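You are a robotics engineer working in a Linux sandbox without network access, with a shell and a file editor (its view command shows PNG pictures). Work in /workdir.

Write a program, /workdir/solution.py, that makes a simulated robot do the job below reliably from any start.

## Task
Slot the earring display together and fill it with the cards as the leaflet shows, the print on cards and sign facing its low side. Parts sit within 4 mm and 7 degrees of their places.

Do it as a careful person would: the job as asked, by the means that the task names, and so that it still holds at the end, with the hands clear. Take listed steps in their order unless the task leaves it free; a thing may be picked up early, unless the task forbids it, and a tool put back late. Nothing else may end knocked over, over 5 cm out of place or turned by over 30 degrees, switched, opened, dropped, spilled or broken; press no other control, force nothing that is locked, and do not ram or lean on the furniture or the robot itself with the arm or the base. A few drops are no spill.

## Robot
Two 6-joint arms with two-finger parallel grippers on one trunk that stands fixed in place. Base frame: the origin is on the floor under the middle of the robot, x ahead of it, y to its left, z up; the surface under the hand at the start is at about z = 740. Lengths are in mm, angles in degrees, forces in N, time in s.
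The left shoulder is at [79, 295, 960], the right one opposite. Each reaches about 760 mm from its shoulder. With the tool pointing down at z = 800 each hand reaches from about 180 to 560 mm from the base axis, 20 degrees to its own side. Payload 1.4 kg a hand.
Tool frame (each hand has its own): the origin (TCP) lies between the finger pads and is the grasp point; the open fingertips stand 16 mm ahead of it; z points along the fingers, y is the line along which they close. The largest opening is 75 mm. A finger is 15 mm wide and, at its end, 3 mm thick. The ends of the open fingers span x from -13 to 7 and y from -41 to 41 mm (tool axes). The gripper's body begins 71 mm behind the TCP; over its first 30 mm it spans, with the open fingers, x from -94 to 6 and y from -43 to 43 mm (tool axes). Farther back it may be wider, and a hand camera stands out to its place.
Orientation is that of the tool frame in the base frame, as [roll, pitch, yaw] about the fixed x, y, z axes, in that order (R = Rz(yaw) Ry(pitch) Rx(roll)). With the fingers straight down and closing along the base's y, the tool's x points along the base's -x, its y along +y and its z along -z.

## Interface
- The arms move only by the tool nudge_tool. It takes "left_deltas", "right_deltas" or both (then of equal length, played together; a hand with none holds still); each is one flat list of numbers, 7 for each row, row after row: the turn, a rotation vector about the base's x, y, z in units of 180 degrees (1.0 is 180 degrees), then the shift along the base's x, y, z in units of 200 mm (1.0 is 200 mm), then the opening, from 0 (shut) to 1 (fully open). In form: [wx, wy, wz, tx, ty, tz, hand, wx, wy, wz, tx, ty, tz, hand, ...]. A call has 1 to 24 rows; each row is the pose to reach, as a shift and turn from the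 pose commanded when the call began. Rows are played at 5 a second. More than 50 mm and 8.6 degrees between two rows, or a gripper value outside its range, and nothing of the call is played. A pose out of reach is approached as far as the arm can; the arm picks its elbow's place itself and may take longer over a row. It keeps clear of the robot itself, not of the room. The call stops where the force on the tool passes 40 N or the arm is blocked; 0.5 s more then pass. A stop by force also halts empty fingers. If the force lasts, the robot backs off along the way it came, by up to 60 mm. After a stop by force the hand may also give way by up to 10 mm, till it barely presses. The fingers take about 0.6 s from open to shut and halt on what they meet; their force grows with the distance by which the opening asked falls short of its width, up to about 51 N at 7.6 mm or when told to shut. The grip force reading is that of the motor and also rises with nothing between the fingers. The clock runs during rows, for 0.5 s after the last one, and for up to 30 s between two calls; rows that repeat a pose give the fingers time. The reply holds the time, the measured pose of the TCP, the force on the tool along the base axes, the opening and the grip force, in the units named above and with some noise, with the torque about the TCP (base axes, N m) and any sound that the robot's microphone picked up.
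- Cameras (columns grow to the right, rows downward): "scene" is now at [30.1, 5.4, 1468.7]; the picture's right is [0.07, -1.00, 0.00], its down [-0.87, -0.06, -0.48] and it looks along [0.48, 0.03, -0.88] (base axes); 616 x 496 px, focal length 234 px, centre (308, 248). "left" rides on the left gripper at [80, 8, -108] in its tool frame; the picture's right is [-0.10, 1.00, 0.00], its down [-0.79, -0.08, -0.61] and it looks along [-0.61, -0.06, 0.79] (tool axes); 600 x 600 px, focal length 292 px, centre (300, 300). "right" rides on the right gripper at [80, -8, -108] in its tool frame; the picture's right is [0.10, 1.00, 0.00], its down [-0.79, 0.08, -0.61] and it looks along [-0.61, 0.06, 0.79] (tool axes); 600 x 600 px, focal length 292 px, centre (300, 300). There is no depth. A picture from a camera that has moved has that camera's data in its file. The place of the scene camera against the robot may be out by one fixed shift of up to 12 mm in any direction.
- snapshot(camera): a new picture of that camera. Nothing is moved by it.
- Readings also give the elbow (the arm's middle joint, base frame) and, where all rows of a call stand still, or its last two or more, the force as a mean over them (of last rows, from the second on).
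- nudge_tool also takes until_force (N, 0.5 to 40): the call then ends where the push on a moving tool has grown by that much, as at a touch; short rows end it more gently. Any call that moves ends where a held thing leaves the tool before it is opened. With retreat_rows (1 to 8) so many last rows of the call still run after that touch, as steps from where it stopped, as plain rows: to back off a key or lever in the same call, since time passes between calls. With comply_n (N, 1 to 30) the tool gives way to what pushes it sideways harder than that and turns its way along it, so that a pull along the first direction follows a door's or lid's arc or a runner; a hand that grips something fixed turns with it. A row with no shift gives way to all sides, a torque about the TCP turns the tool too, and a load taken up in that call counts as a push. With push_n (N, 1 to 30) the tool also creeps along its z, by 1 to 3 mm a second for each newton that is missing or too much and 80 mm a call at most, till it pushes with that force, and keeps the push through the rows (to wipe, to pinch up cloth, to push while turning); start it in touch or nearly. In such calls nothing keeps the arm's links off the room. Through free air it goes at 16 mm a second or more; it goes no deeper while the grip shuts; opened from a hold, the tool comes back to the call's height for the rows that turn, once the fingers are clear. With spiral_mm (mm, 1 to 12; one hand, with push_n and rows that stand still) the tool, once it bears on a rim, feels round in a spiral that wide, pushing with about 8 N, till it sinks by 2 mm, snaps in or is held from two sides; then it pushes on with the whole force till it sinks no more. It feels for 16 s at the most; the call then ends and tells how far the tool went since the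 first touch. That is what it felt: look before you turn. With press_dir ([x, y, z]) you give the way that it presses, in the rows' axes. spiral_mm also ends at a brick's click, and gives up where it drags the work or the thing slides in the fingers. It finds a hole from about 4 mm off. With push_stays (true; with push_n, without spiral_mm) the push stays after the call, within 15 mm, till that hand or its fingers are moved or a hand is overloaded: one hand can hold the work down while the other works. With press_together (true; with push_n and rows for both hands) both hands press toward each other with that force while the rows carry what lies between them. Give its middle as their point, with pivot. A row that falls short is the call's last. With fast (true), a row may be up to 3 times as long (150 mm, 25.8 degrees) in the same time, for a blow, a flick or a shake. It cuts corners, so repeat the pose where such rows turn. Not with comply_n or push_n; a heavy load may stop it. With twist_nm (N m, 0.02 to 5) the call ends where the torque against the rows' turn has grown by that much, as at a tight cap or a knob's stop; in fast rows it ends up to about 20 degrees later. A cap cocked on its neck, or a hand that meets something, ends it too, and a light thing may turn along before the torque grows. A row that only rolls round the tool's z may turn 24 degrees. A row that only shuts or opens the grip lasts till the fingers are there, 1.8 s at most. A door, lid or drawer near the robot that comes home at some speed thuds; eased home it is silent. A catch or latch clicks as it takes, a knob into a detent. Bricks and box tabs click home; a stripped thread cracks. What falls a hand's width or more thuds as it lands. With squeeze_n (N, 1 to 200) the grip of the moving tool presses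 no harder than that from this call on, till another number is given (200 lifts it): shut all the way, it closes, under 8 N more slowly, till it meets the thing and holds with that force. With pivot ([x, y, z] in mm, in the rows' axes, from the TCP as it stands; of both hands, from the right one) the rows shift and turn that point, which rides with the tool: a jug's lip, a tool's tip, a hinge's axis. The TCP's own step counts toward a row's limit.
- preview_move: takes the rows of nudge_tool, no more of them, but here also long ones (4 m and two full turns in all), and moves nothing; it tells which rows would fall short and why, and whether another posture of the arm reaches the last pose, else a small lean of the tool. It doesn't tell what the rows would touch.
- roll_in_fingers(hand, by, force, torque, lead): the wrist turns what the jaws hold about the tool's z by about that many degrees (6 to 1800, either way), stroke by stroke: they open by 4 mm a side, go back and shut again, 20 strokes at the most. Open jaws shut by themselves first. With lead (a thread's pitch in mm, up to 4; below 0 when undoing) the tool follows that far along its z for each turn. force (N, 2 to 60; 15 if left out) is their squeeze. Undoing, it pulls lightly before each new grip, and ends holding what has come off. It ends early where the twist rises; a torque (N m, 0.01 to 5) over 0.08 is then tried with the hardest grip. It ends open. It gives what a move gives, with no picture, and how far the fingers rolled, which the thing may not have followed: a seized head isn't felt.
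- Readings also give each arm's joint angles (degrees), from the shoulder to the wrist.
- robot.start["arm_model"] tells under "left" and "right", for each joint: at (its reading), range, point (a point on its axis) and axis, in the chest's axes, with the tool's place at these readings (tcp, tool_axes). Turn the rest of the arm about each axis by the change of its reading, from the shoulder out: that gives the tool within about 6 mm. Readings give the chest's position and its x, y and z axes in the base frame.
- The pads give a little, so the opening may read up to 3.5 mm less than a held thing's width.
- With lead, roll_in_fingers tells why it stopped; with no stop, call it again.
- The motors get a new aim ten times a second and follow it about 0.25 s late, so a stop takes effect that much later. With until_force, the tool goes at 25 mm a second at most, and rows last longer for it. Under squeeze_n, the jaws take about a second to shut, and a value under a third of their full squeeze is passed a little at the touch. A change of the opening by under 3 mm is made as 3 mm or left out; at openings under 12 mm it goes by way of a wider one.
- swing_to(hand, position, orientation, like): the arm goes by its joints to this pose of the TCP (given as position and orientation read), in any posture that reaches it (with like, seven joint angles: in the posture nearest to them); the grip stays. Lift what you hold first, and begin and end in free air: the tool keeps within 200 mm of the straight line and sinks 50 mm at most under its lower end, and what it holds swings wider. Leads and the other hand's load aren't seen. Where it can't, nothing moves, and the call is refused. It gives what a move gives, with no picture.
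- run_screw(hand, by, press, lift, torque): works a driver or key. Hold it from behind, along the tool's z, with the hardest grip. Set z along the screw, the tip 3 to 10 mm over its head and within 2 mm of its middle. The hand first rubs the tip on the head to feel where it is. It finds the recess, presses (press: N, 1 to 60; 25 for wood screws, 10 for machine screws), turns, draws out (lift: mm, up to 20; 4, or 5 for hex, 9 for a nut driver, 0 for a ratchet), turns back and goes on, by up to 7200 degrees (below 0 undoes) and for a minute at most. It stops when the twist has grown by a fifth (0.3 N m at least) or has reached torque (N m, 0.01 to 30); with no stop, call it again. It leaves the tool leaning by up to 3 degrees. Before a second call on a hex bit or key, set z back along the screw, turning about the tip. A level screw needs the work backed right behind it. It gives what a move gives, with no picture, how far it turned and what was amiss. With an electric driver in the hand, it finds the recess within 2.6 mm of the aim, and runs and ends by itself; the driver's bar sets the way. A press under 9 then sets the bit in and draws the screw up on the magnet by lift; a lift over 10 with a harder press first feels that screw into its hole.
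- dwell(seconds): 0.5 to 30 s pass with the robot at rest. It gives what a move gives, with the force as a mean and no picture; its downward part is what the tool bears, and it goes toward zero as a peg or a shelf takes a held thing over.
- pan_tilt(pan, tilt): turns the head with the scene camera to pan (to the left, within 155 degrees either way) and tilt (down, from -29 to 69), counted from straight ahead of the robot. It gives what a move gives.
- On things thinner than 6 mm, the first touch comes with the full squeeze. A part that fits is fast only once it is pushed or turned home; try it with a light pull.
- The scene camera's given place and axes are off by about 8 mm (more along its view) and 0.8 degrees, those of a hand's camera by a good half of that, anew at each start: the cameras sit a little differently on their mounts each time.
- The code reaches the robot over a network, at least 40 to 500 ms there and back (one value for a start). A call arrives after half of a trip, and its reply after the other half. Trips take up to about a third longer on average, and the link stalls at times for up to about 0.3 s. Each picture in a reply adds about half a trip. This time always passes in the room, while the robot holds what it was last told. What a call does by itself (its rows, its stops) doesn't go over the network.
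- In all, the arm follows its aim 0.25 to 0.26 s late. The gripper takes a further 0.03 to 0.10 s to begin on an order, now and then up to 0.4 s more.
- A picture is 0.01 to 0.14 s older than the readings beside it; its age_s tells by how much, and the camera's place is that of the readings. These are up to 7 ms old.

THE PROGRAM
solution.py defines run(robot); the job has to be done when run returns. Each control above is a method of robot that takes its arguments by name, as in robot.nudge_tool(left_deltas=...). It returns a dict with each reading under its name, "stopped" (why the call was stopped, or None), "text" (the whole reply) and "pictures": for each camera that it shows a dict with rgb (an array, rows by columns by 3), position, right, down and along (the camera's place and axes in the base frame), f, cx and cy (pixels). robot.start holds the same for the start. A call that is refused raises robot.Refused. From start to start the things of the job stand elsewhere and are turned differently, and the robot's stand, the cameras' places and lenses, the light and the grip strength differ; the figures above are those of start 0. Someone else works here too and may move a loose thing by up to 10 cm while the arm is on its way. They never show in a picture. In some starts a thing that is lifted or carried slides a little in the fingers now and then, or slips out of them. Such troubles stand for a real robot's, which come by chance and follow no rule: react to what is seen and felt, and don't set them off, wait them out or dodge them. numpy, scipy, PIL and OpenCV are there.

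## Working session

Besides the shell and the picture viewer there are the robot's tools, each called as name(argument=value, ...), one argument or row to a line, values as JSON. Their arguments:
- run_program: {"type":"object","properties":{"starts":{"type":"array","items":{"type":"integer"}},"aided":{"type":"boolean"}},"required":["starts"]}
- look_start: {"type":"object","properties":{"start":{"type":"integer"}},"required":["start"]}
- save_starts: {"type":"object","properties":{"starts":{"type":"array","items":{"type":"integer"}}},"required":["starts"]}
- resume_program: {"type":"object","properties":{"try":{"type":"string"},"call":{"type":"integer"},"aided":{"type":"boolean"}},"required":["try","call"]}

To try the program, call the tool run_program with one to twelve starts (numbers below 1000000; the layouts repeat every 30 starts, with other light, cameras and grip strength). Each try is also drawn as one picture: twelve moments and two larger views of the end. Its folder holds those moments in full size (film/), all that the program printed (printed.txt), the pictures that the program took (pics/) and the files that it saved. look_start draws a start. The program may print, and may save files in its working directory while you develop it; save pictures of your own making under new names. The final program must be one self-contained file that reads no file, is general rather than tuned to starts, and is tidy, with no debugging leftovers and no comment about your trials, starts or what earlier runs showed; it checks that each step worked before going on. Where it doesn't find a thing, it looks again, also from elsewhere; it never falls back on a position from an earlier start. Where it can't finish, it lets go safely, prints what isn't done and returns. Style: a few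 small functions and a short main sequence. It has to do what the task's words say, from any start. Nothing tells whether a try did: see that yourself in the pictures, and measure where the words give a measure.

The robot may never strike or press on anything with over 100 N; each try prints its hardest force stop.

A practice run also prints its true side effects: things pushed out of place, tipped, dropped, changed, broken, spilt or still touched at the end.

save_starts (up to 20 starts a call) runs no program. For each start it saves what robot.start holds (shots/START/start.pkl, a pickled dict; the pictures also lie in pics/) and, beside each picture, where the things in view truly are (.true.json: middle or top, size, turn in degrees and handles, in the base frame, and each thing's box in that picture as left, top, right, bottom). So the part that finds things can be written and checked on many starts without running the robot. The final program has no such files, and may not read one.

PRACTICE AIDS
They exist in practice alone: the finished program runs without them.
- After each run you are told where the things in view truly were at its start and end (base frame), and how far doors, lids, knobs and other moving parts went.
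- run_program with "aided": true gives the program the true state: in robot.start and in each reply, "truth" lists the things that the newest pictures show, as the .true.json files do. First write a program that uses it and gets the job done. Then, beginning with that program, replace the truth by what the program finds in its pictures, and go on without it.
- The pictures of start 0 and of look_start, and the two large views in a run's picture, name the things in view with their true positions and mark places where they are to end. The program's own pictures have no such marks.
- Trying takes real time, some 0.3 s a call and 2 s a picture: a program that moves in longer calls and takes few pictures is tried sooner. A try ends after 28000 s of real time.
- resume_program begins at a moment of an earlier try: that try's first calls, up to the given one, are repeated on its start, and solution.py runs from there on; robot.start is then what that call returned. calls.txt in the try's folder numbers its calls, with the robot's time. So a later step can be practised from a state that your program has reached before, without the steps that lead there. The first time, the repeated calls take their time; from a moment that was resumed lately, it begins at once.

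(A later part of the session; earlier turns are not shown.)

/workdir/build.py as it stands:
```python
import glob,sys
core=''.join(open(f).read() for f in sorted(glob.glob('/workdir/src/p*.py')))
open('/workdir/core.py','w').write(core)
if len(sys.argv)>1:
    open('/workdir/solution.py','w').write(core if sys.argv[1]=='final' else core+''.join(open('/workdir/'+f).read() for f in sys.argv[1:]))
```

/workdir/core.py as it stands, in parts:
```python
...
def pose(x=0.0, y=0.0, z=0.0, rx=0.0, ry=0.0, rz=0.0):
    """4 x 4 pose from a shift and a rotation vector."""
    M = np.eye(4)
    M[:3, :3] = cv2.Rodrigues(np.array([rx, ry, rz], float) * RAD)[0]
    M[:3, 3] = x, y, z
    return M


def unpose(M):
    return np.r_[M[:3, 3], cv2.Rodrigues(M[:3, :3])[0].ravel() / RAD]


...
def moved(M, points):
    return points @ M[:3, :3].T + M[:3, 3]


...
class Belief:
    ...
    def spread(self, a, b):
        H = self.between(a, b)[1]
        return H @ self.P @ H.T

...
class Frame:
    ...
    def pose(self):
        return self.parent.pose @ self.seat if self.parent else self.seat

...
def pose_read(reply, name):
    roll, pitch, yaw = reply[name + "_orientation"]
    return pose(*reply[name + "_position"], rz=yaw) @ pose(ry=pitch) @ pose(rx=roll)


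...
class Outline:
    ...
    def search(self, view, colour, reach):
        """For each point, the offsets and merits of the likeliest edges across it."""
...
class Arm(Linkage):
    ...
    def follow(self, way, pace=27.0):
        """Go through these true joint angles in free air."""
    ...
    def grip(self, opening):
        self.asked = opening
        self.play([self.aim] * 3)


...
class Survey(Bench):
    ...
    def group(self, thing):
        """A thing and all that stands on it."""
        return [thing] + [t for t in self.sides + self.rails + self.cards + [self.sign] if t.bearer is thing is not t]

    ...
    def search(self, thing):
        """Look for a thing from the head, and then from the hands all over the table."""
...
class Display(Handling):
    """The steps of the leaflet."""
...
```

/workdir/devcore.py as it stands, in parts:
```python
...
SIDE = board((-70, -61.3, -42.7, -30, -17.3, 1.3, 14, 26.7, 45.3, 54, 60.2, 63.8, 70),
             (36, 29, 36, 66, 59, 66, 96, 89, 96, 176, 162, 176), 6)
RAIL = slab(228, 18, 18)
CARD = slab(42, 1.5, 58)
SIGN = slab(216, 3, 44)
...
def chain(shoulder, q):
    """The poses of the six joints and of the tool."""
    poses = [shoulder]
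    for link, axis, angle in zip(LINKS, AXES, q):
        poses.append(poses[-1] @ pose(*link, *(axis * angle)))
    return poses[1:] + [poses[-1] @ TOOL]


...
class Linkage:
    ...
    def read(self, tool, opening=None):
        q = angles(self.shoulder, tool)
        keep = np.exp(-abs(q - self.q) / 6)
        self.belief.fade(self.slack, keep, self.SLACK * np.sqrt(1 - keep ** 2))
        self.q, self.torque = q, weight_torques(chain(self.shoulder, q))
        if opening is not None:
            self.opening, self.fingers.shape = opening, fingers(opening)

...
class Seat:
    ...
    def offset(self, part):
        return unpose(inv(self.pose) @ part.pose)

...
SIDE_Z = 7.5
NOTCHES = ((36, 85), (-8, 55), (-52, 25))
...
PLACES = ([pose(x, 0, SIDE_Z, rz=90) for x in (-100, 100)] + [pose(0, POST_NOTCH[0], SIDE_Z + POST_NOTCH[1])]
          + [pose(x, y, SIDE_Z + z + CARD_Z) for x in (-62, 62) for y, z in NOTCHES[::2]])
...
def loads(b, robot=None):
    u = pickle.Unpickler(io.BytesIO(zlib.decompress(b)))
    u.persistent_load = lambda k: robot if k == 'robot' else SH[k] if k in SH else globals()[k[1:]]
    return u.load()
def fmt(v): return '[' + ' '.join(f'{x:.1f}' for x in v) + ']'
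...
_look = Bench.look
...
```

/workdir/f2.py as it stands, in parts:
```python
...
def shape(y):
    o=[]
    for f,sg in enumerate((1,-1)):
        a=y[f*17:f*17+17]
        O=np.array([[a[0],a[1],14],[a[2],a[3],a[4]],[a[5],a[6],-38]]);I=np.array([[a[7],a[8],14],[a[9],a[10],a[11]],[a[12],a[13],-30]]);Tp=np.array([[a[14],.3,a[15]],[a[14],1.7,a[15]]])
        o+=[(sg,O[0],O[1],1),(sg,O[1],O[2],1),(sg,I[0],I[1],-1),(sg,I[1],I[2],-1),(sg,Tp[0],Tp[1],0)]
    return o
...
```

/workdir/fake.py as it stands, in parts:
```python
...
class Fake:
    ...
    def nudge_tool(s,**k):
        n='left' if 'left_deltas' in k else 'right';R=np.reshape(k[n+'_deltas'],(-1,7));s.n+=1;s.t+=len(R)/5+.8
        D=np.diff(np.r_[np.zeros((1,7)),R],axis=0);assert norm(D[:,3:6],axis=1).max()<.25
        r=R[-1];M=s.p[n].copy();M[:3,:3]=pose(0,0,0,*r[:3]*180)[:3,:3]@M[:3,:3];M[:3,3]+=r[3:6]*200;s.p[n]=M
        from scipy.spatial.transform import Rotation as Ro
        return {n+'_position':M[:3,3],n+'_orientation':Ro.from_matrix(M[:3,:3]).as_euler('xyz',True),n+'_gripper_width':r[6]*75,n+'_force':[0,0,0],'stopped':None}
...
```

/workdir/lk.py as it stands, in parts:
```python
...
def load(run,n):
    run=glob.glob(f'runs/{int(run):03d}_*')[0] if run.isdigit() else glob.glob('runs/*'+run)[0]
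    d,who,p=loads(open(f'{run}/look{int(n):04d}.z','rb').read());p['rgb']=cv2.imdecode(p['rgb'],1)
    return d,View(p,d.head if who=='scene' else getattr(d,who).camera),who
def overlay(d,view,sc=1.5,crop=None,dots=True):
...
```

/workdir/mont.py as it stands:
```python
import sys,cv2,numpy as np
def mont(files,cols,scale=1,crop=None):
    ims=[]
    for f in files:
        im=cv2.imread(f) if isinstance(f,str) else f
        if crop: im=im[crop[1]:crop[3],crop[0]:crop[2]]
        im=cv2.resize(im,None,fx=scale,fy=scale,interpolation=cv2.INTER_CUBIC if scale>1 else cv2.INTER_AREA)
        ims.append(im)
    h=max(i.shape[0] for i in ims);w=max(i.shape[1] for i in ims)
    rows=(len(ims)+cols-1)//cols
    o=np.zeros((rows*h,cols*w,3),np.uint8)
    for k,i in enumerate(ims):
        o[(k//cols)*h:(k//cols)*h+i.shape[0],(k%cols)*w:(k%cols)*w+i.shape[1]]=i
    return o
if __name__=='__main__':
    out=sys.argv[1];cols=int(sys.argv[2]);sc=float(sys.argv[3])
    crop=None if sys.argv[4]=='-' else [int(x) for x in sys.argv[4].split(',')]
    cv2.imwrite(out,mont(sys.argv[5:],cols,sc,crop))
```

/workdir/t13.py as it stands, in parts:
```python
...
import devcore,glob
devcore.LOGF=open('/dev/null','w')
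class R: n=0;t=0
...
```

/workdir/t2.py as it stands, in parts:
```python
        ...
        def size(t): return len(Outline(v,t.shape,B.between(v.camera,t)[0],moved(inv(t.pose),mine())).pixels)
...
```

View /workdir/v/a.png

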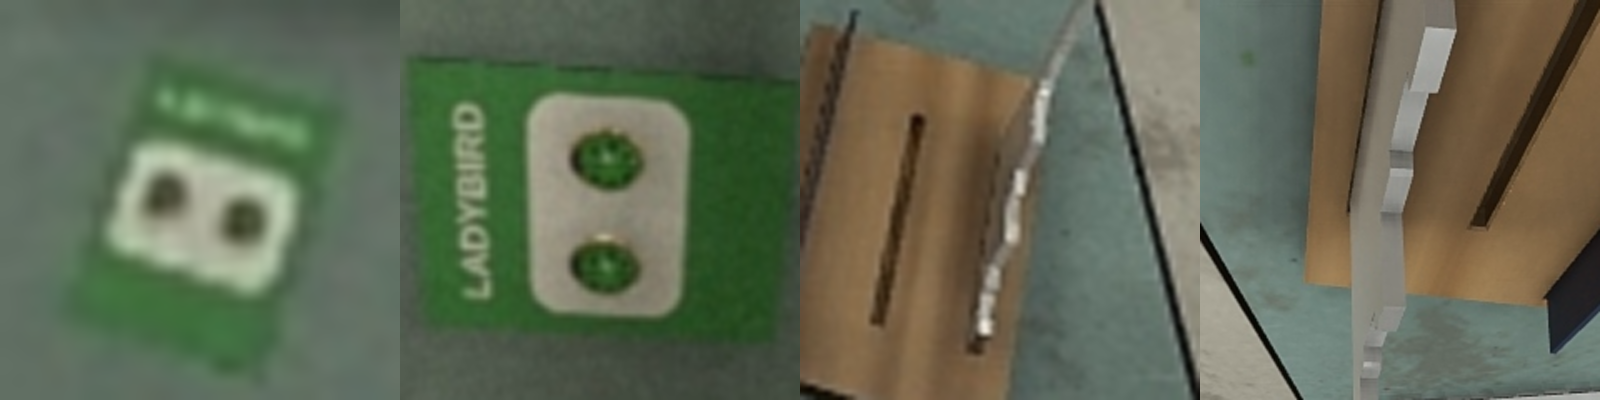

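```bash
cd /workdir && grep -n "" runs/027_start37/calls.txt | sed -n '556,566p' | cut -c1-260; sed -n '/^ 55[0-9] /,/^ 600 /p' runs/027_start37/log.txt | cut -c1-150 | head -24
```

```text
556:556 1322.1 s nudge_tool
557:557 1322.7 s snapshot
558:558 1325.4 s nudge_tool
559:559 1326.9 s nudge_tool
560:560 1328.3 s nudge_tool
561:561 1330.2 s nudge_tool
562:562 1332.0 s nudge_tool
563:563 1334.9 s nudge_tool
564:564 1336.7 s nudge_tool
565:565 1338.1 s nudge_tool
566:566 1338.7 s snapshot
 551 t1303 look left base73 stand69 rail71 rail69 rail78 side52 side41 sign78 red63
 551 t1303 look right base53 holder80 rail72 rail69 rail77 side32 side57 red89
  STATE LEAN0.8 side h0.1 x0.2 r1.3; side h0.1 x-0.2 r0.3; rail h2.5 x0.1 r0.0; rail h0.2 x-0.0 r0.2; rail h0.1 x-0.1 r0.5; red h0.0 x0.4 r4.5;
 551 t1303 plan red card left [0.0 0.0 59.0] tilt30 flip0 lean0
 554 t1319 go left n2 q[-10, 41, 84, 53, -30, 82]
 555 t1319 look left base85 holder71 rail75 rail72 side57
 557 t1322 look left base78 holder72 rail68 rail77 side50 side34
 558 t1325 hover left n1 [-0.4 1.0 0.6 0.1 0.0 0.0]
 563 t1335 close_on red card False w14.0
 563 t1335 plan red card left [0.0 0.0 59.0] tilt30 flip0 lean0
 565 t1338 go left n1 q[-10, 41, 84, 52, -30, 82]
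 566 t1338 look left base79 holder72 rail73 rail77 side55 side38
 568 t1342 look left base83 holder74 rail79 rail61 side41
 569 t1345 hover left n1 [-0.1 0.9 0.6 0.2 0.2 -0.1]
 574 t1354 close_on red card False w14.0
 574 t1354 plan red card left [0.0 0.0 59.0] tilt30 flip0 lean0
 576 t1358 go left n1 q[-10, 39, 87, 53, -30, 86]
 577 t1358 look left base83 holder71 rail78 rail64 side33
 579 t1361 look left base85 holder71 rail81 rail64 side0
 583 t1372 hover left n4 [-0.2 0.6 0.4 0.2 -0.0 -0.0]
 588 t1381 close_on red card False w14.0
 588 t1381 plan red card left [0.0 0.0 59.0] tilt30 flip0 lean0
 590 t1385 go left n1 q[-10, 38, 89, 53, -30, 88]
 591 t1385 look left base85 holder74 rail80 rail60 side33
```

```bash
cd /workdir && ls runs/027_start37/pics | tail -3; python3 - <<'E'
from lk import *
ims=[]
for n in (557,568,579):
    d,v,who=load('027_start37',n)
    r=devcore._look(d,v)
    c=min(d.cards,key=lambda c:norm(c.pose[:3,3]-d.left.pose[:3,3]))
    print(c.name,fmt(unpose(c.seat)),c.parent.name,r[c],fmt(unpose(d.holder.pose)),fmt(np.sqrt(d.belief.spread(d.left,c).diagonal())))
    ims.append(overlay(d,v,2,(moved(c.pose,np.array([0,0,40.])),125)))
cv2.imwrite('v/a.png',mont(ims,3))
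E
```

```text
995_right.png
996_left.json
996_left.png
red card [66.3 -0.2 6.0 4.9 -0.3 0.1] card holder 0.6800925744524746 [484.2 255.1 740.0 -0.0 0.1 -93.1] [0.3 0.2 0.2 0.2 0.2 0.2]
red card [66.4 -0.1 6.0 5.0 -0.2 0.0] card holder 0.7150528559997072 [475.3 255.4 740.1 -0.0 0.1 -96.3] [0.4 0.2 0.3 0.2 0.2 0.2]
red card [66.4 0.0 5.9 5.1 0.0 -0.0] card holder 0.6998489291346627 [468.5 256.3 740.1 -0.0 0.1 -98.2] [0.4 0.2 0.3 0.2 0.3 0.2]
```

View /workdir/v/a.png

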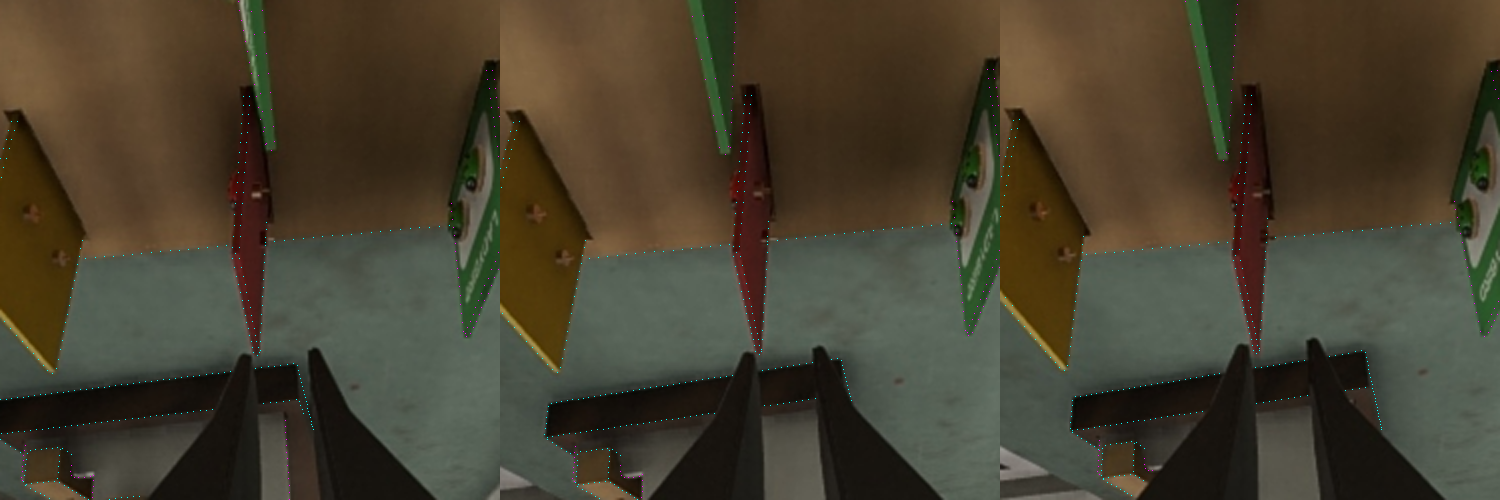

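```bash
cd /workdir && cat > fin.py <<'E'
# fin.py RUN : believed final errors against the base (centre mm, angle deg)
from devcore import *
import devcore,glob
devcore.LOGF=open('/dev/null','w')
for f in sorted(glob.glob(f'runs/{int(sys.argv[1]):03d}_*/ck09.z')):
    d,k,n=loads(open(f,'rb').read());W={}
    for p,s in d.seats.items():
        M=inv(d.base.pose)@p.pose
        if p.shape is SIDE: I=s.place
        elif p.shape is SIGN: I=PLACES[2]
        else:
            r=p if p.shape is RAIL else s.parent;y,z=NOTCHES[d.rails.index(r)];I=pose(0,y,SIDE_Z+z)
            if p.shape is CARD: I=I@s.place
        c=pose(z=p.shape.size[2]/2);o=unpose(inv(I@c)@M@c);k=p.name.split()[-1]
        W[k]=np.maximum(W.get(k,0),[norm(o[:3]),norm(o[3:])])
    print(f[5:16],' '.join(f'{k}{fmt(v)}' for k,v in W.items()),'rolls',fmt([d.seats[r].offset(r)[3] for r in d.rails]),'cards',fmt([d.seats[c].offset(c)[3] for c in d.seats if c.shape is CARD]))
E
python3 fin.py 27
```

```text
027_start31 side[2.4 1.6] rail[3.5 0.4] card[4.5 5.0] sign[0.8 0.8] rolls [0.3 -0.4 -0.0] cards [-0.3 4.4 4.2 -4.6 -3.2 -4.0 0.1 4.0 4.4]
027_start32 side[2.8 2.0] rail[0.7 2.0] card[3.0 6.7] sign[1.1 0.1] rolls [0.3 0.3 -2.0] cards [-4.8 3.9 4.2 4.0 4.2 1.4 -4.7 -4.5 -4.6]
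027_start35 side[1.5 0.9] rail[0.6 0.6] card[2.3 4.5] sign[1.7 0.1] rolls [0.4 0.4 0.5] cards [3.7 -4.8 3.9 -4.8 4.1 -0.3 -5.0 0.7 1.4]
027_start36 side[2.1 1.4] rail[1.3 0.3] card[3.1 5.1] sign[1.1 0.7] rolls [-0.3 0.0 0.0] cards [-4.8 -4.3 4.6 4.8 4.8 3.9 -0.2 1.5 -0.2]
027_start37 side[1.4 1.0] rail[1.3 0.4] card[2.5 5.0] sign[2.0 0.5] rolls [-0.0 0.2 -0.2] cards [4.1 3.8 -0.1 4.3 4.3 -1.1 -4.9 3.8 3.6]
027_start39 side[2.9 2.1] rail[1.6 0.7] card[3.3 4.6] sign[2.2 1.1] rolls [0.6 0.4 0.1] cards [3.8 3.7 3.8 3.7 -0.6 2.1 -4.8 4.2 0.3]
027_start40 side[2.2 1.6] rail[0.6 0.5] card[2.3 5.1] sign[2.0 0.5] rolls [0.2 -0.1 -0.5] cards [-5.3 -0.1 -4.3 -0.1 -4.2 3.7 4.7 4.8 0.3]
027_start43 side[1.0 0.7] rail[0.3 0.4] card[2.3 4.6] sign[1.7 0.6] rolls [0.4 0.1 -0.3] cards [4.2 3.5 3.6 4.1 0.9 -1.1 4.2 -4.3 4.4]
027_start46 side[1.2 0.7] rail[1.2 0.5] card[2.8 5.2] sign[0.7 0.1] rolls [0.2 0.3 -0.3] cards [4.2 4.9 4.1 4.1 4.4 4.9 4.3 4.4 4.6]
```

```bash
cd /workdir && for s in 31 32; do sed -n '/STEP 3/,/STEP 5/p' runs/027_start$s/log.txt | grep "STATE\|pressed\|squared\|plan \|DOWN" | sed 's/side h[^;]*;//g; s/ r-\?[0-9.]*;/;/g; s/^ [0-9]* t[0-9]* //; s/flip.*//; s/  */ /g' | cut -c1-110 | head -62; echo; done
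```

```text
plan rail left [30.0 0.0 20.0] tilt-40 
 DOWN rail [0.2 -0.2 7.5] [0.1 0.7 8.4] r0.4
 pressed [-0.0 0.0 -7.0] -> [-1.0 -0.2 0.3] [0.8 0.5 -0.5] r0.6 lean-1.5
 squared [-0.0 0.0 -14.0] [5.9 0.0 -0.0] -> [-0.9 -0.2 0.2] [1.3 0.3 -0.3] r1.0 lean-0.5
 STATE LEAN-0.6 rail h0.1 x0.2;
plan rail left [60.0 0.0 20.0] tilt-15 
 DOWN rail [0.3 0.5 6.5] [1.8 0.2 7.3] r0.4
 pressed [-0.0 0.0 -7.0] -> [-0.7 0.5 0.1] [1.6 0.1 0.9] r0.5 lean1.3
 STATE LEAN1.1 rail h3.7 x-0.4; rail h1.4 x0.4;
plan rail right [0.0 0.0 20.0] tilt-15 
 DOWN rail [-1.3 0.3 3.1] [1.6 0.5 -0.3] r0.2
 pressed [0.0 0.0 -7.0] -> [-0.7 0.5 -0.3] [1.3 0.8 -0.2] r0.6 lean-0.0
 STATE LEAN0.1 rail h0.8 x-0.0; rail h5.1 x0.3;
plan rail right [60.0 0.0 20.0] tilt-0 
 DOWN rail [-0.7 0.1 0.1] [0.2 -0.3 4.8] r-0.1
 pressed [-0.0 0.0 -7.0] -> [-0.8 0.3 0.0] [0.7 -0.3 -0.2] r-0.2 lean1.2
 STATE LEAN1.2 rail h3.9 x-0.2; rail h0.4 x-0.0;
plan rail right [0.0 0.0 20.0] tilt-15 
 DOWN rail [-0.0 0.0 1.7] [2.6 -0.5 -0.5] r-0.3
 pressed [0.0 0.0 -7.0] -> [-0.4 0.0 -0.7] [1.7 -0.3 -0.2] r-0.4 lean0.3
 STATE LEAN0.3 rail h0.5 x-0.0; rail h3.8 x0.2;
plan rail right [0.0 0.0 20.0] tilt0 
 DOWN rail [-0.6 0.3 8.1] [-0.1 -0.3 7.9] r-0.0
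 pressed [-0.0 0.0 -7.0] -> [-0.5 0.2 0.5] [0.4 -0.4 0.1] r-0.2 lean1.4
 STATE LEAN1.8 rail h2.4 x-0.6; rail h0.9 x-0.3; rail h1.5 x0.3;
plan rail right [0.0 0.0 20.0] tilt-15 
 DOWN rail [-1.6 0.0 3.4] [1.1 -0.2 -0.2] r-0.3
 pressed [-0.0 0.0 -7.0] -> [-1.3 0.0 3.2] [1.2 -0.1 -0.2] r-0.4 lean1.6
 pressed [-0.0 0.0 -11.9] -> [-1.0 -0.2 0.4] [1.3 0.2 -0.4] r-1.0 lean0.7
 squared [-0.0 0.0 -14.0] [-4.4 -0.0 0.0] -> [-1.1 -0.3 0.3] [1.3 0.3 -0.5] r-1.1 lean0.5
 squared [-0.0 0.0 -14.0] [-5.3 -0.0 0.0] -> [-1.0 -0.1 0.3] [1.4 0.4 -0.6] r-1.3 lean0.3
 STATE LEAN0.3 rail h0.2 x0.3; rail h3.4 x-0.1; rail h6.3 x0.3;
plan rail right [60.0 0.0 20.0] tilt-0 
 DOWN rail [-0.2 0.3 -0.2] [0.4 0.1 3.1] r-0.2
 pressed [0.0 0.0 -7.0] -> [-0.5 0.2 -0.1] [0.4 -0.2 0.0] r-0.7 lean0.8
 STATE LEAN0.8 rail h1.6 x0.3; rail h-0.1 x-0.1; rail h4.0 x-0.1;
plan rail right [60.0 0.0 20.0] tilt-0 
 DOWN rail [-0.5 -0.1 0.3] [0.1 -0.3 3.9] r-0.1
 pressed [-0.0 0.0 -7.0] -> [-0.7 -0.2 0.4] [-0.0 -0.3 1.1] r-0.5 lean1.2
 STATE LEAN1.2 rail h2.5 x-0.0; rail h0.1 x-0.1; rail h1.3 x-0.3;
plan red card left [0.0 0.0 59.0] tilt38 
 DOWN red card [1.0 0.5 8.7] [1.0 0.6 8.7] r0.7
 pressed [0.0 0.0 -5.0] -> [-0.3 -0.1 -0.0] [-0.3 -0.2 0.1] r-1.2 
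 STATE LEAN0.8 rail h-0.1 x0.0; rail h2.5 x-0.2; rail h3.5 x-0.0; red h0.0 x-0.6;
plan rail right [60.0 0.0 20.0] tilt-0 
 DOWN rail [-0.4 0.3 0.3] [0.1 -0.3 3.5] r-0.2
 pressed [-0.0 0.0 -7.0] -> [-0.5 0.1 0.3] [0.1 -0.2 0.1] r-0.5 lean1.1
 STATE LEAN1.1 rail h2.1 x0.0; rail h0.2 x0.0; rail h0.4 x-0.1; red h-0.1 x-0.7;
plan red card right [0.0 0.0 59.0] tilt-20 
 DOWN red card [0.4 0.8 9.1] [0.4 0.5 8.8] r0.3
 pressed [0.0 0.0 -5.0] -> [0.4 -0.1 -0.1] [0.4 -0.3 -0.4] r0.1 
 STATE LEAN1.0 rail h-0.1 x0.1; rail h1.4 x0.8; rail h1.0 x0.5; red h-0.1 x0.2;
plan red card left [0.0 0.0 59.0] tilt38 
 DOWN red card [-0.5 -0.0 1.6] [-0.5 0.0 1.5] r-0.0
 pressed [0.0 0.0 -5.0] -> [-0.2 -0.4 -0.3] [-0.2 -0.4 -0.0] r-0.3 
 STATE LEAN0.8 rail h-0.1 x0.1; rail h2.1 x-0.1; rail h0.9 x-0.1; red h-0.2 x-0.5;
plan red card right [0.0 0.0 59.0] tilt-38 
 DOWN red card [-2.1 0.5 9.9] [-2.1 0.2 9.1] r-0.1
 pressed [0.1 -0.0 -5.0] -> [0.4 -0.1 -0.2] [0.4 -0.3 0.3] r-0.7 
 STATE LEAN2.4 rail h3.3 x1.0; rail h0.2 x-0.5; rail h0.4 x-0.1; red h0.0 x0.3;

plan rail left [0.0 0.0 20.0] tilt15 
 DOWN rail [0.0 0.4 4.7] [1.6 -0.4 3.6] r0.2
 pressed [-0.0 0.0 -7.0] -> [-1.0 -0.0 0.7] [1.1 -0.3 -0.3] r-0.2 lean-2.2
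 squared [-0.0 0.0 -14.0] [7.3 -0.0 -0.0] -> [-0.9 0.0 0.4] [1.5 -0.4 -0.3] r-0.1 lean0.4
 STATE LEAN0.4 rail h0.2 x0.6;
plan rail left [0.0 0.0 20.0] tilt0 
 DOWN rail [-0.8 -0.1 8.1] [-0.0 0.1 7.9] r-0.3
 pressed [-0.0 0.0 -7.0] -> [0.0 -0.1 0.6] [0.6 -0.2 0.1] r-0.1 lean-1.2
 STATE LEAN-1.2 rail h0.1 x0.7; rail h0.6 x0.1;
plan rail left [-50.0 2.7 22.2] tilt0 
 DOWN rail [-0.2 0.8 8.7] [0.7 0.2 8.6] r0.1
 pressed [-0.0 0.0 -7.0] -> [-0.8 -0.2 0.3] [0.8 0.3 0.4] r-0.3 lean0.4
 STATE LEAN0.5 rail h3.9 x-1.0; rail h4.3 x-0.8; rail h0.4 x-0.1;
plan rail left [-60.0 0.0 20.0] tilt15 
 DOWN rail [-2.7 -0.5 3.0] [1.0 -0.5 0.1] r-0.2
 pressed [0.0 0.0 -7.0] -> [-0.7 0.1 -0.6] [0.9 -0.1 -0.1] r-0.2 lean0.2
 STATE LEAN0.2 rail h-0.0 x-0.0; rail h5.6 x-0.1; rail h3.8 x-0.3;
plan rail left [-60.0 0.0 20.0] tilt0 
 DOWN rail [-0.8 0.6 6.3] [0.4 -0.1 0.1] r0.0
 pressed [0.0 0.0 -7.0] -> [-0.5 0.1 -0.1] [0.7 -0.1 0.1] r-0.5 lean-1.1
 STATE LEAN-1.0 rail h-0.1 x-0.1; rail h0.1 x0.0; rail h8.8 x-0.4;
plan rail right [60.0 0.0 20.0] tilt-0 
 DOWN rail [-0.6 -0.1 0.1] [-0.2 -0.1 7.6] r-0.0
 pressed [-0.0 0.0 -7.0] -> [-0.8 -0.1 0.0] [0.1 -0.2 -0.2] r-0.1 lean0.4
 STATE LEAN0.4 rail h3.9 x-1.0; rail h4.1 x-0.5; rail h0.2 x-0.3;
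plan red card left [0.0 0.0 59.0] tilt20 
 DOWN red card [0.8 0.3 1.5] [0.8 0.1 1.5] r0.0
 pressed [0.1 0.0 -5.0] -> [0.4 -0.2 0.1] [0.4 -0.4 0.1] r0.0 
 STATE LEAN0.5 rail h3.4 x-0.7; rail h3.5 x-0.3; rail h0.1 x0.0; red h0.3 x0.7;
plan rail left [-60.0 0.0 20.0] tilt15 
plan red card left [0.0 0.0 59.0] tilt20 
 DOWN rail [-2.2 0.3 3.7] [0.9 -0.2 -0.5] r-0.1
 pressed [-0.0 0.0 -7.0] -> [-0.8 0.3 -0.1] [0.9 0.4 -0.8] r-0.6 lean0.6
 squared [-0.1 0.0 -14.0] [-4.2 -0.0 0.0] -> [-1.0 0.4 0.1] [-0.1 0.5 -0.9] r-0.3 lean-1.5
 squared [-0.1 0.0 -14.0] [7.3 0.0 -0.0] -> [-1.0 0.4 -0.0] [0.8 0.6 -0.8] r-0.1 lean-0.1
 STATE LEAN-0.0 rail h-0.2 x-0.1; rail h4.0 x0.0; rail h4.0 x-0.2; red h0.1 x0.4;
plan rail left [-60.0 0.0 20.0] tilt0 
 DOWN rail [-0.6 0.4 3.8] [0.4 -0.1 -0.1] r-0.3
 pressed [-0.0 0.0 -7.0] -> [-0.4 0.3 0.1] [0.7 0.0 -0.1] r-0.4 lean-0.9
 STATE LEAN-0.9 rail h-0.2 x-0.2; rail h0.1 x0.1; rail h6.8 x-0.3; red h0.0 x0.5;
plan rail right [60.0 0.0 20.0] tilt-0 
 DOWN rail [-0.7 0.5 0.2] [-0.2 0.6 6.0] r-0.3
 pressed [-0.0 0.0 -7.0] -> [-0.8 0.1 0.2] [0.1 0.2 -0.1] r-0.5 lean0.4
 STATE LEAN0.4 rail h3.9 x-0.7; rail h4.2 x-0.2; rail h0.2 x-0.3; red h-0.1 x0.3;
plan rail left [-60.0 0.0 20.0] tilt15 
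plan red card left [0.0 0.0 59.0] tilt20 
 DOWN rail [-1.6 0.5 3.4] [0.6 0.3 -0.5] r0.0
 pressed [-0.0 0.0 -7.0] -> [-1.0 0.3 -0.0] [0.6 0.4 -0.5] r-0.2 lean-0.8
 squared [-0.0 0.0 -14.0] [4.6 0.0 -0.0] -> [-1.0 0.3 -0.0] [0.6 0.2 -0.5] r0.2 lean-0.8
 squared [-0.0 0.0 -14.0] [5.8 0.0 -0.0] -> [-1.0 0.4 0.0] [0.7 0.1 -0.4] r0.6 lean-0.7
 squared [-0.0 0.0 -14.0] [7.0 0.0 -0.0] -> [-1.0 0.4 0.1] [0.6 0.1 -0.4] r0.8 lean0.3
 STATE LEAN0.4 rail h-0.0 x-0.1; rail h4.5 x0.1; rail h2.6 x-0.2; red h0.1 x0.5;
plan rail left [-30.0 0.0 20.0] tilt0 
 DOWN rail [-0.4 0.5 4.4] [0.7 -0.1 0.1] r-0.2
 pressed [0.0 0.0 -7.0] -> [-0.3 0.3 2.4] [0.9 -0.1 0.2] r-0.4 lean-0.2
 pressed [0.0 0.0 -11.9] -> [-0.4 0.2 -0.0] [0.8 -0.0 0.2] r-0.6 lean-0.7
 STATE LEAN-0.7 rail h0.1 x-0.0; rail h0.2 x0.2; rail h6.0 x-0.2; red h-0.0 x0.6;
plan rail right [60.0 0.0 20.0] tilt-0 
 DOWN rail [-0.5 0.2 0.3] [-0.1 0.3 5.8] r-0.0
 pressed [-0.0 0.0 -7.0] -> [-0.6 -0.1 0.3] [-0.1 -0.1 0.5] r-0.3 lean0.4
 STATE LEAN-0.1 rail h-0.1 x-0.1; rail h2.9 x0.1; rail h2.6 x-0.4; red h-0.1 x0.5;
plan red card left [0.0 0.0 59.0] tilt38 
```

```bash
cd /workdir
python3 - <<'E'
from devcore import *
import devcore,glob
devcore.LOGF=open('/dev/null','w')
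for f in sorted(glob.glob('runs/027_start43/ckr*.z'),key=lambda f:int(f.split('ckr')[1][:-2])):
    d,k,n=loads(open(f,'rb').read())
    a=min(d.arms,key=lambda a:a.pose[2,3]);P=chain(a.shoulder,a.q);T=P[-1]
    print(n,a.name,'read',fmt(T[:3,3]),'true',fmt(a.pose[:3,3]),'z',fmt(T[:3,2]*10),'x',fmt(T[:3,0]*10),'q',fmt(a.q),'tip',fmt(moved(T,np.array([0,0,16.]))),'elbow',fmt(P[2][:3,3]),'wrist',fmt(P[3][:3,3]))
E
sed -n '/^ 80 /,/STEP 2/p' runs/027_start43/log.txt | grep "raking.*lean\|TEXT.*out\|locate rail True\| rake" | cut -c1-170; grep -n "preview" *.py | head -5
```

```text
45 left read [182.8 -9.9 818.9] true [190.5 2.7 819.7] z [-7.5 -3.9 -5.4] x [-3.1 9.2 -2.4] q [-47.6 46.9 94.0 60.8 -54.6 42.9] tip [170.9 -16.2 810.3] elbow [203.5 142.8 1140.3] wrist [338.9 -5.6 987.8]
66 right read [180.9 -51.6 815.3] true [191.4 -54.6 818.8] z [-8.1 0.3 -5.8] x [-0.2 -10.0 -0.2] q [48.2 53.4 86.6 81.9 38.7 -56.8] tip [167.9 -51.2 806.0] elbow [214.6 -126.9 1117.3] wrist [349.9 24.7 967.9]
87 right read [181.8 -73.9 819.0] true [192.0 -76.7 823.4] z [-8.1 0.3 -5.8] x [-0.2 -10.0 -0.2] q [45.9 50.5 91.9 80.8 37.0 -58.9] tip [168.8 -73.5 809.7] elbow [215.7 -139.6 1128.1] wrist [353.0 1.9 970.7]
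109 right read [181.2 -72.0 816.5] true [191.5 -74.9 820.7] z [-8.1 0.3 -5.9] x [-0.2 -10.0 -0.3] q [46.1 50.3 92.3 79.8 37.3 -58.7] tip [168.3 -71.5 807.1] elbow [214.9 -139.2 1128.5] wrist [351.1 2.3 970.2]
 80 t287 locate rail True [168.1 -51.5 91.5]
 80 t287 raking ease-9.0 [168.1 -51.5 91.5] right [25.0 -5.6 25.3] tilt-0 flip1 lean55 n7 merit16.7 cost7.1 cpu22
   TEXT 87 ["right hand out of reach, approached as far as the arm can: row 5 (row 5: the arm would meet the robot's body; short by 9.0 mm and 0.0 degrees)"]
 101 t372 locate rail True [167.7 -51.3 91.4]
 101 t372 raking ease-9.0 [167.7 -51.3 91.4] right [25.0 -5.6 25.3] tilt-0 flip1 lean55 n7 merit16.7 cost7.1 cpu22
   TEXT 109 ["right hand out of reach, approached as far as the arm can: row 5 (row 5: the arm would meet the robot's body; short by 6.0 mm and 0.0 degrees)"]
 114 t437 locate rail True [221.8 -102.1 91.6]
e4.py:8:        return rob.preview_move(right_deltas=[float(v) for v in rows])['text']
e5.py:9:            return rob.preview_move(**{arm.name + '_deltas': [float(v) for v in rows]})['text']
```

```bash
cd /workdir && cat e5.py | head -40; cat > e6.py <<'E'
def run(robot):
    S=robot.start;T0=pose_read(S,'right')
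    def pv(tools):
        rows=[]
        for T in tools: rows+=[*unpose(T@inv(T0))[3:]/180,*(T-T0)[:3,3]/200,0]
        return robot.preview_move(right_deltas=[float(v) for v in rows])['text']
    import re
    def first(t):
        m=re.search(r'row (\d+): the arm would meet',t);return int(m.group(1)) if m else t[-60:]
    for shut in (0,1):
        if shut: robot.nudge_tool(right_deltas=[0,0,0,0,0,0,0]*4)
        for lean in (0,55,70):
            R=pose(ry=lean)@pose(rz=90)@pose(ry=180);out=[]
            for z in (755,775,795,815,835,855):
                xs=np.arange(228,126,-5)
                t=pv([pose(290,-80,900)@R,pose(290,-80,z)@R]+[pose(x,-80,z)@R for x in xs]);k=first(t)
                out.append(int(xs[k-3]) if isinstance(k,int) and k>2 else k)
            print(shut,lean,out)
E
python3 build.py e6.py
```

```text
def run(robot):
    rob = Rob(robot); d = Display(rob); rng = np.random.default_rng(1); out = []
    for arm in d.arms[::-1]:
        s = np.sign(arm.shoulder[1, 3])
        arm.follow([angles(arm.shoulder, pose(330, 100 * s, 930) @ pose(rz=-60 * s) @ pose(ry=180))])
        def ask(tool, w):
            start = chain(arm.shoulder, arm.aim)[-1]; rows = []
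            for T in (pose(50, 0, 20) @ tool, tool): rows += [*unpose(T @ inv(start))[3:] / 180, *(T - start)[:3, 3] / 200, w / 75]
            return rob.preview_move(**{arm.name + '_deltas': [float(v) for v in rows]})['text']
        for w in (32, 17):
            arm.grip(w); n = 0
            while n < 22:
                M = pose(0, s * rng.uniform(-20, 200), rng.choice([760, 760, 790, 820, 850, 880, 910]), rz=rng.choice([-90, 90]) + rng.uniform(-12, 12)) 
                M = M @ pose(rx=rng.uniform(0, 42) * np.sign(M[1, 0])) @ pose(ry=180 + rng.uniform(-28, 28))
                if min(arm.leeway(angles(arm.shoulder, pose(x) @ M)) for x in (165, 215, 280)) < 3: continue
                n += 1; lo, hi = 150, 246; why = ''
                while hi - lo > 2:
                    x = (lo + hi) / 2; t = ask(pose(x) @ M, w)
                    if 'no clear' in t or 'short' in t and 'body' in t: lo = x; why = t
                    else: hi = x; ok = t
                out.append((arm.name, w, pose(hi) @ M, why)); 
                if n == 1: log(why); log(ok)
        arm.follow([arm.rest])
    pickle.dump(out, open('cal.pkl', 'wb'))
```

run_program(
  starts=[13],
)

```text
start 13: the program ran to its end; ended at 4 s after 37 calls; force stops 0; side effects: none; picture: runs/028_start13/film.png
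truly, at the start (base frame, mm): display base middle [397.0, -9.0, 751.0], turned -22.0 degrees; stepped side middle [403.0, -247.0, 834.0], turned -81.0 degrees; stepped side middle [412.0, -298.0, 834.0], turned -81.0 degrees; slotted rail middle [396.0, 425.0, 749.0], turned -174.0 degrees; slotted rail middle [171.0, -57.0, 749.0], turned -89.0 degrees; slotted rail middle [232.0, 271.0, 749.0], turned 94.0 degrees; green earring card middle [368.0, 235.0, 775.0], turned -88.0 degrees; green earring card middle [307.0, 298.0, 775.0], turned -88.0 degrees; green earring card middle [428.0, 171.0, 775.0], turned -88.0 degrees; yellow earring card middle [312.0, 167.0, 775.0], turned -88.0 degrees; yellow earring card middle [423.0, 303.0, 775.0], turned -88.0 degrees; yellow earring card middle [365.0, 301.0, 775.0], turned -88.0 degrees; red earring card middle [426.0, 237.0, 775.0], turned -88.0 degrees; red earring card middle [370.0, 169.0, 775.0], turned -88.0 degrees; red earring card middle [310.0, 232.0, 775.0], turned -88.0 degrees; blue sign middle [395.0, -195.0, 768.0], turned -171.0 degrees
truly, at the end (base frame, mm): display base middle [397.0, -9.0, 751.0], turned -22.0 degrees; stepped side middle [403.0, -247.0, 834.0], turned -81.0 degrees; stepped side middle [412.0, -298.0, 834.0], turned -81.0 degrees; slotted rail middle [396.0, 425.0, 749.0], turned -174.0 degrees; slotted rail middle [171.0, -57.0, 749.0], turned -89.0 degrees; slotted rail middle [232.0, 271.0, 749.0], turned 94.0 degrees; green earring card middle [368.0, 235.0, 775.0], turned -88.0 degrees; green earring card middle [307.0, 298.0, 775.0], turned -88.0 degrees; green earring card middle [428.0, 171.0, 775.0], turned -88.0 degrees; yellow earring card middle [312.0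, 167.0, 775.0], turned -88.0 degrees; yellow earring card middle [423.0, 303.0, 775.0], turned -88.0 degrees; yellow earring card middle [365.0, 301.0, 775.0], turned -88.0 degrees; red earring card middle [426.0, 237.0, 775.0], turned -88.0 degrees; red earring card middle [370.0, 169.0, 775.0], turned -88.0 degrees; red earring card middle [310.0, 232.0, 775.0], turned -88.0 degrees; blue sign middle [395.0, -195.0, 768.0], turned -171.0 degrees
0 0 [223, 223, 223, 218, 208, 203]
0 55 ['0 degrees; no clear posture reaches the last pose from here)', '0 degrees; no clear posture reaches the last pose from here)', '0 degrees; no clear posture reaches the last pose from here)', '0 degrees; no clear posture reaches the last pose from here)', '0 degrees; no clear posture reaches the last pose from here)', '0 degrees; no clear posture reaches the last pose from here)']
0 70 ['0 degrees; no clear posture reaches the last pose from here)', '0 degrees; no clear posture reaches the last pose from here)', '0 degrees; no clear posture reaches the last pose from here)', '0 degrees; no clear posture reaches the last pose from here)', '0 degrees; no clear posture reaches the last pose from here)', '0 degrees; no clear posture reaches the last pose from here)']
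1 0 [203, 203, 193, 178, 168, 163]
1 55 ['tool turned by [0.0, 15.0, 0.0] degrees about the base axes)', '0 degrees; no clear posture reaches the last pose from here)', '0 degrees; no clear posture reaches the last pose from here)', '0 degrees; no clear posture reaches the last pose from here)', '0 degrees; no clear posture reaches the last pose from here)', '0 degrees; no clear posture reaches the last pose from here)']
1 70 ['0 degrees; another posture of the arm reaches the last pose)', '0 degrees; no clear posture reaches the last pose from here)', '0 degrees; no clear posture reaches the last pose from here)', '0 degrees; no clear posture reaches the last pose from here)', '0 degrees; no clear posture reaches the last pose from here)', '0 degrees; no clear posture reaches the last pose from here)']
```

```bash
cd /workdir && cat > e6.py <<'E'
def run(robot):
    d=Display(robot);arm=d.right
    arm.grip(0);arm.follow([np.array([45,20,90,70,20,-30.]),np.array([47,45,88,85,36,-59.])])
    T0=chain(arm.shoulder,arm.aim)[-1]
    def pv(tools):
        rows=[]
        for T in tools: rows+=[*unpose(T@inv(T0))[3:]/180,*(T-T0)[:3,3]/200,0]
        return robot.preview_move(right_deltas=[float(v) for v in rows])['text']
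    import re
    def first(t):
        m=re.search(r'row (\d+): the arm would meet',t);return int(m.group(1)) if m else t[:90]
    for q in ([48.2,53.4,86.6,81.9,38.7,-56.8],[48.2,53.4,86.6,81.9,50,-56.8],[48.2,53.4,86.6,70,38.7,-56.8]):
        R=chain(arm.shoulder,np.array(q))[-1];R[:3,3]=0;out=[]
        for z in (755,775,795,815,835,855):
            xs=np.arange(228,126,-5)
            t=pv([pose(235,-60,850)@R,pose(235,-60,z)@R]+[pose(x,-60,z)@R for x in xs]);k=first(t)
            out.append(int(xs[k-3]) if isinstance(k,int) and k>2 else k)
        print(R[:3,2].round(2),out)
E
python3 build.py e6.py
```

```text
(no output)
```

run_program(
  starts=[13],
)

```text
start 13: the program ran to its end; ended at 9 s after 21 calls; force stops 0; side effects: none; picture: runs/029_start13/film.png
truly, at the start (base frame, mm): display base middle [397.0, -9.0, 751.0], turned -22.0 degrees; stepped side middle [403.0, -247.0, 834.0], turned -81.0 degrees; stepped side middle [412.0, -298.0, 834.0], turned -81.0 degrees; slotted rail middle [396.0, 425.0, 749.0], turned -174.0 degrees; slotted rail middle [171.0, -57.0, 749.0], turned -89.0 degrees; slotted rail middle [232.0, 271.0, 749.0], turned 94.0 degrees; green earring card middle [368.0, 235.0, 775.0], turned -88.0 degrees; green earring card middle [307.0, 298.0, 775.0], turned -88.0 degrees; green earring card middle [428.0, 171.0, 775.0], turned -88.0 degrees; yellow earring card middle [312.0, 167.0, 775.0], turned -88.0 degrees; yellow earring card middle [423.0, 303.0, 775.0], turned -88.0 degrees; yellow earring card middle [365.0, 301.0, 775.0], turned -88.0 degrees; red earring card middle [426.0, 237.0, 775.0], turned -88.0 degrees; red earring card middle [370.0, 169.0, 775.0], turned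 -88.0 degrees; red earring card middle [310.0, 232.0, 775.0], turned -88.0 degrees; blue sign middle [395.0, -195.0, 768.0], turned -171.0 degrees
truly, at the end (base frame, mm): display base middle [397.0, -9.0, 751.0], turned -22.0 degrees; slotted rail middle [396.0, 425.0, 749.0], turned -174.0 degrees; slotted rail middle [171.0, -57.0, 749.0], turned -89.0 degrees; slotted rail middle [232.0, 271.0, 749.0], turned 94.0 degrees; green earring card middle [368.0, 235.0, 775.0], turned -88.0 degrees; green earring card middle [307.0, 298.0, 775.0], turned -88.0 degrees; green earring card middle [428.0, 171.0, 775.0], turned -88.0 degrees; yellow earring card middle [312.0, 167.0, 775.0], turned -88.0 degrees; yellow earring card middle [423.0, 303.0, 775.0], turned -88.0 degrees; yellow earring card middle [365.0, 301.0, 775.0], turned -88.0 degrees; red earring card middle [426.0, 237.0, 775.0], turned -88.0 degrees; red earring card middle [370.0, 169.0, 775.0], turned -88.0 degrees; red earring card middle [310.0, 232.0, 775.0], turned -88.0 degrees; blue sign middle [395.0, -195.0, 768.0], turned -171.0 degrees; card holder middle [371.0, 235.0, 748.0], turned -88.0 degrees; panel holder middle [403.0, -247.0, 749.0], turned -81.0 degrees
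[-0.81  0.03 -0.58] ['right hand would fall short: row 1, 2, 21, 22, 23 (row 1: joint 4 at its end (1 is at the ', 'right hand would fall short: row 1, 2, 19, 20, 21, 22, 23 (row 1: joint 4 at its end (1 is', 'right hand would fall short: row 1, 2, 15, 16, 17, 18, 19, 20, 21, 22, 23 (row 1: joint 4 ', 'right hand would fall short: row 1, 2, 3, 4, 14, 15, 16, 17, 18, 19, 20, 21, 22, 23 (row 1', 'right hand would fall short: row 1, 2, 3, 4, 5, 6, 14, 15, 16, 17, 18, 19, 20, 21, 22, 23 ', 'right hand would fall short: row 1, 2, 3, 4, 5, 6, 7, 8, 9, 10, 14, 15, 16, 17, 18, 19, 20']
[-0.86  0.19 -0.48] ['right hand would fall short: row 1, 2, 22, 23 (row 1: joint 4 at its end (1 is at the shou', 'right hand would fall short: row 1, 2, 19, 20, 21, 22, 23 (row 1: joint 4 at its end (1 is', 'right hand would fall short: row 1, 2, 15, 16, 17, 18, 19, 20, 21, 22, 23 (row 1: joint 4 ', 'right hand would fall short: row 1, 2, 3, 4, 5, 14, 15, 16, 17, 18, 19, 20, 21, 22, 23 (ro', 'right hand would fall short: row 1, 2, 3, 4, 5, 6, 14, 15, 16, 17, 18, 19, 20, 21, 22, 23 ', 'right hand would fall short: row 1, 2, 3, 4, 5, 6, 7, 8, 9, 10, 14, 15, 16, 17, 18, 19, 20']
[-0.73  0.13 -0.68] [148, 153, 168, 173, 173, 173]
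```

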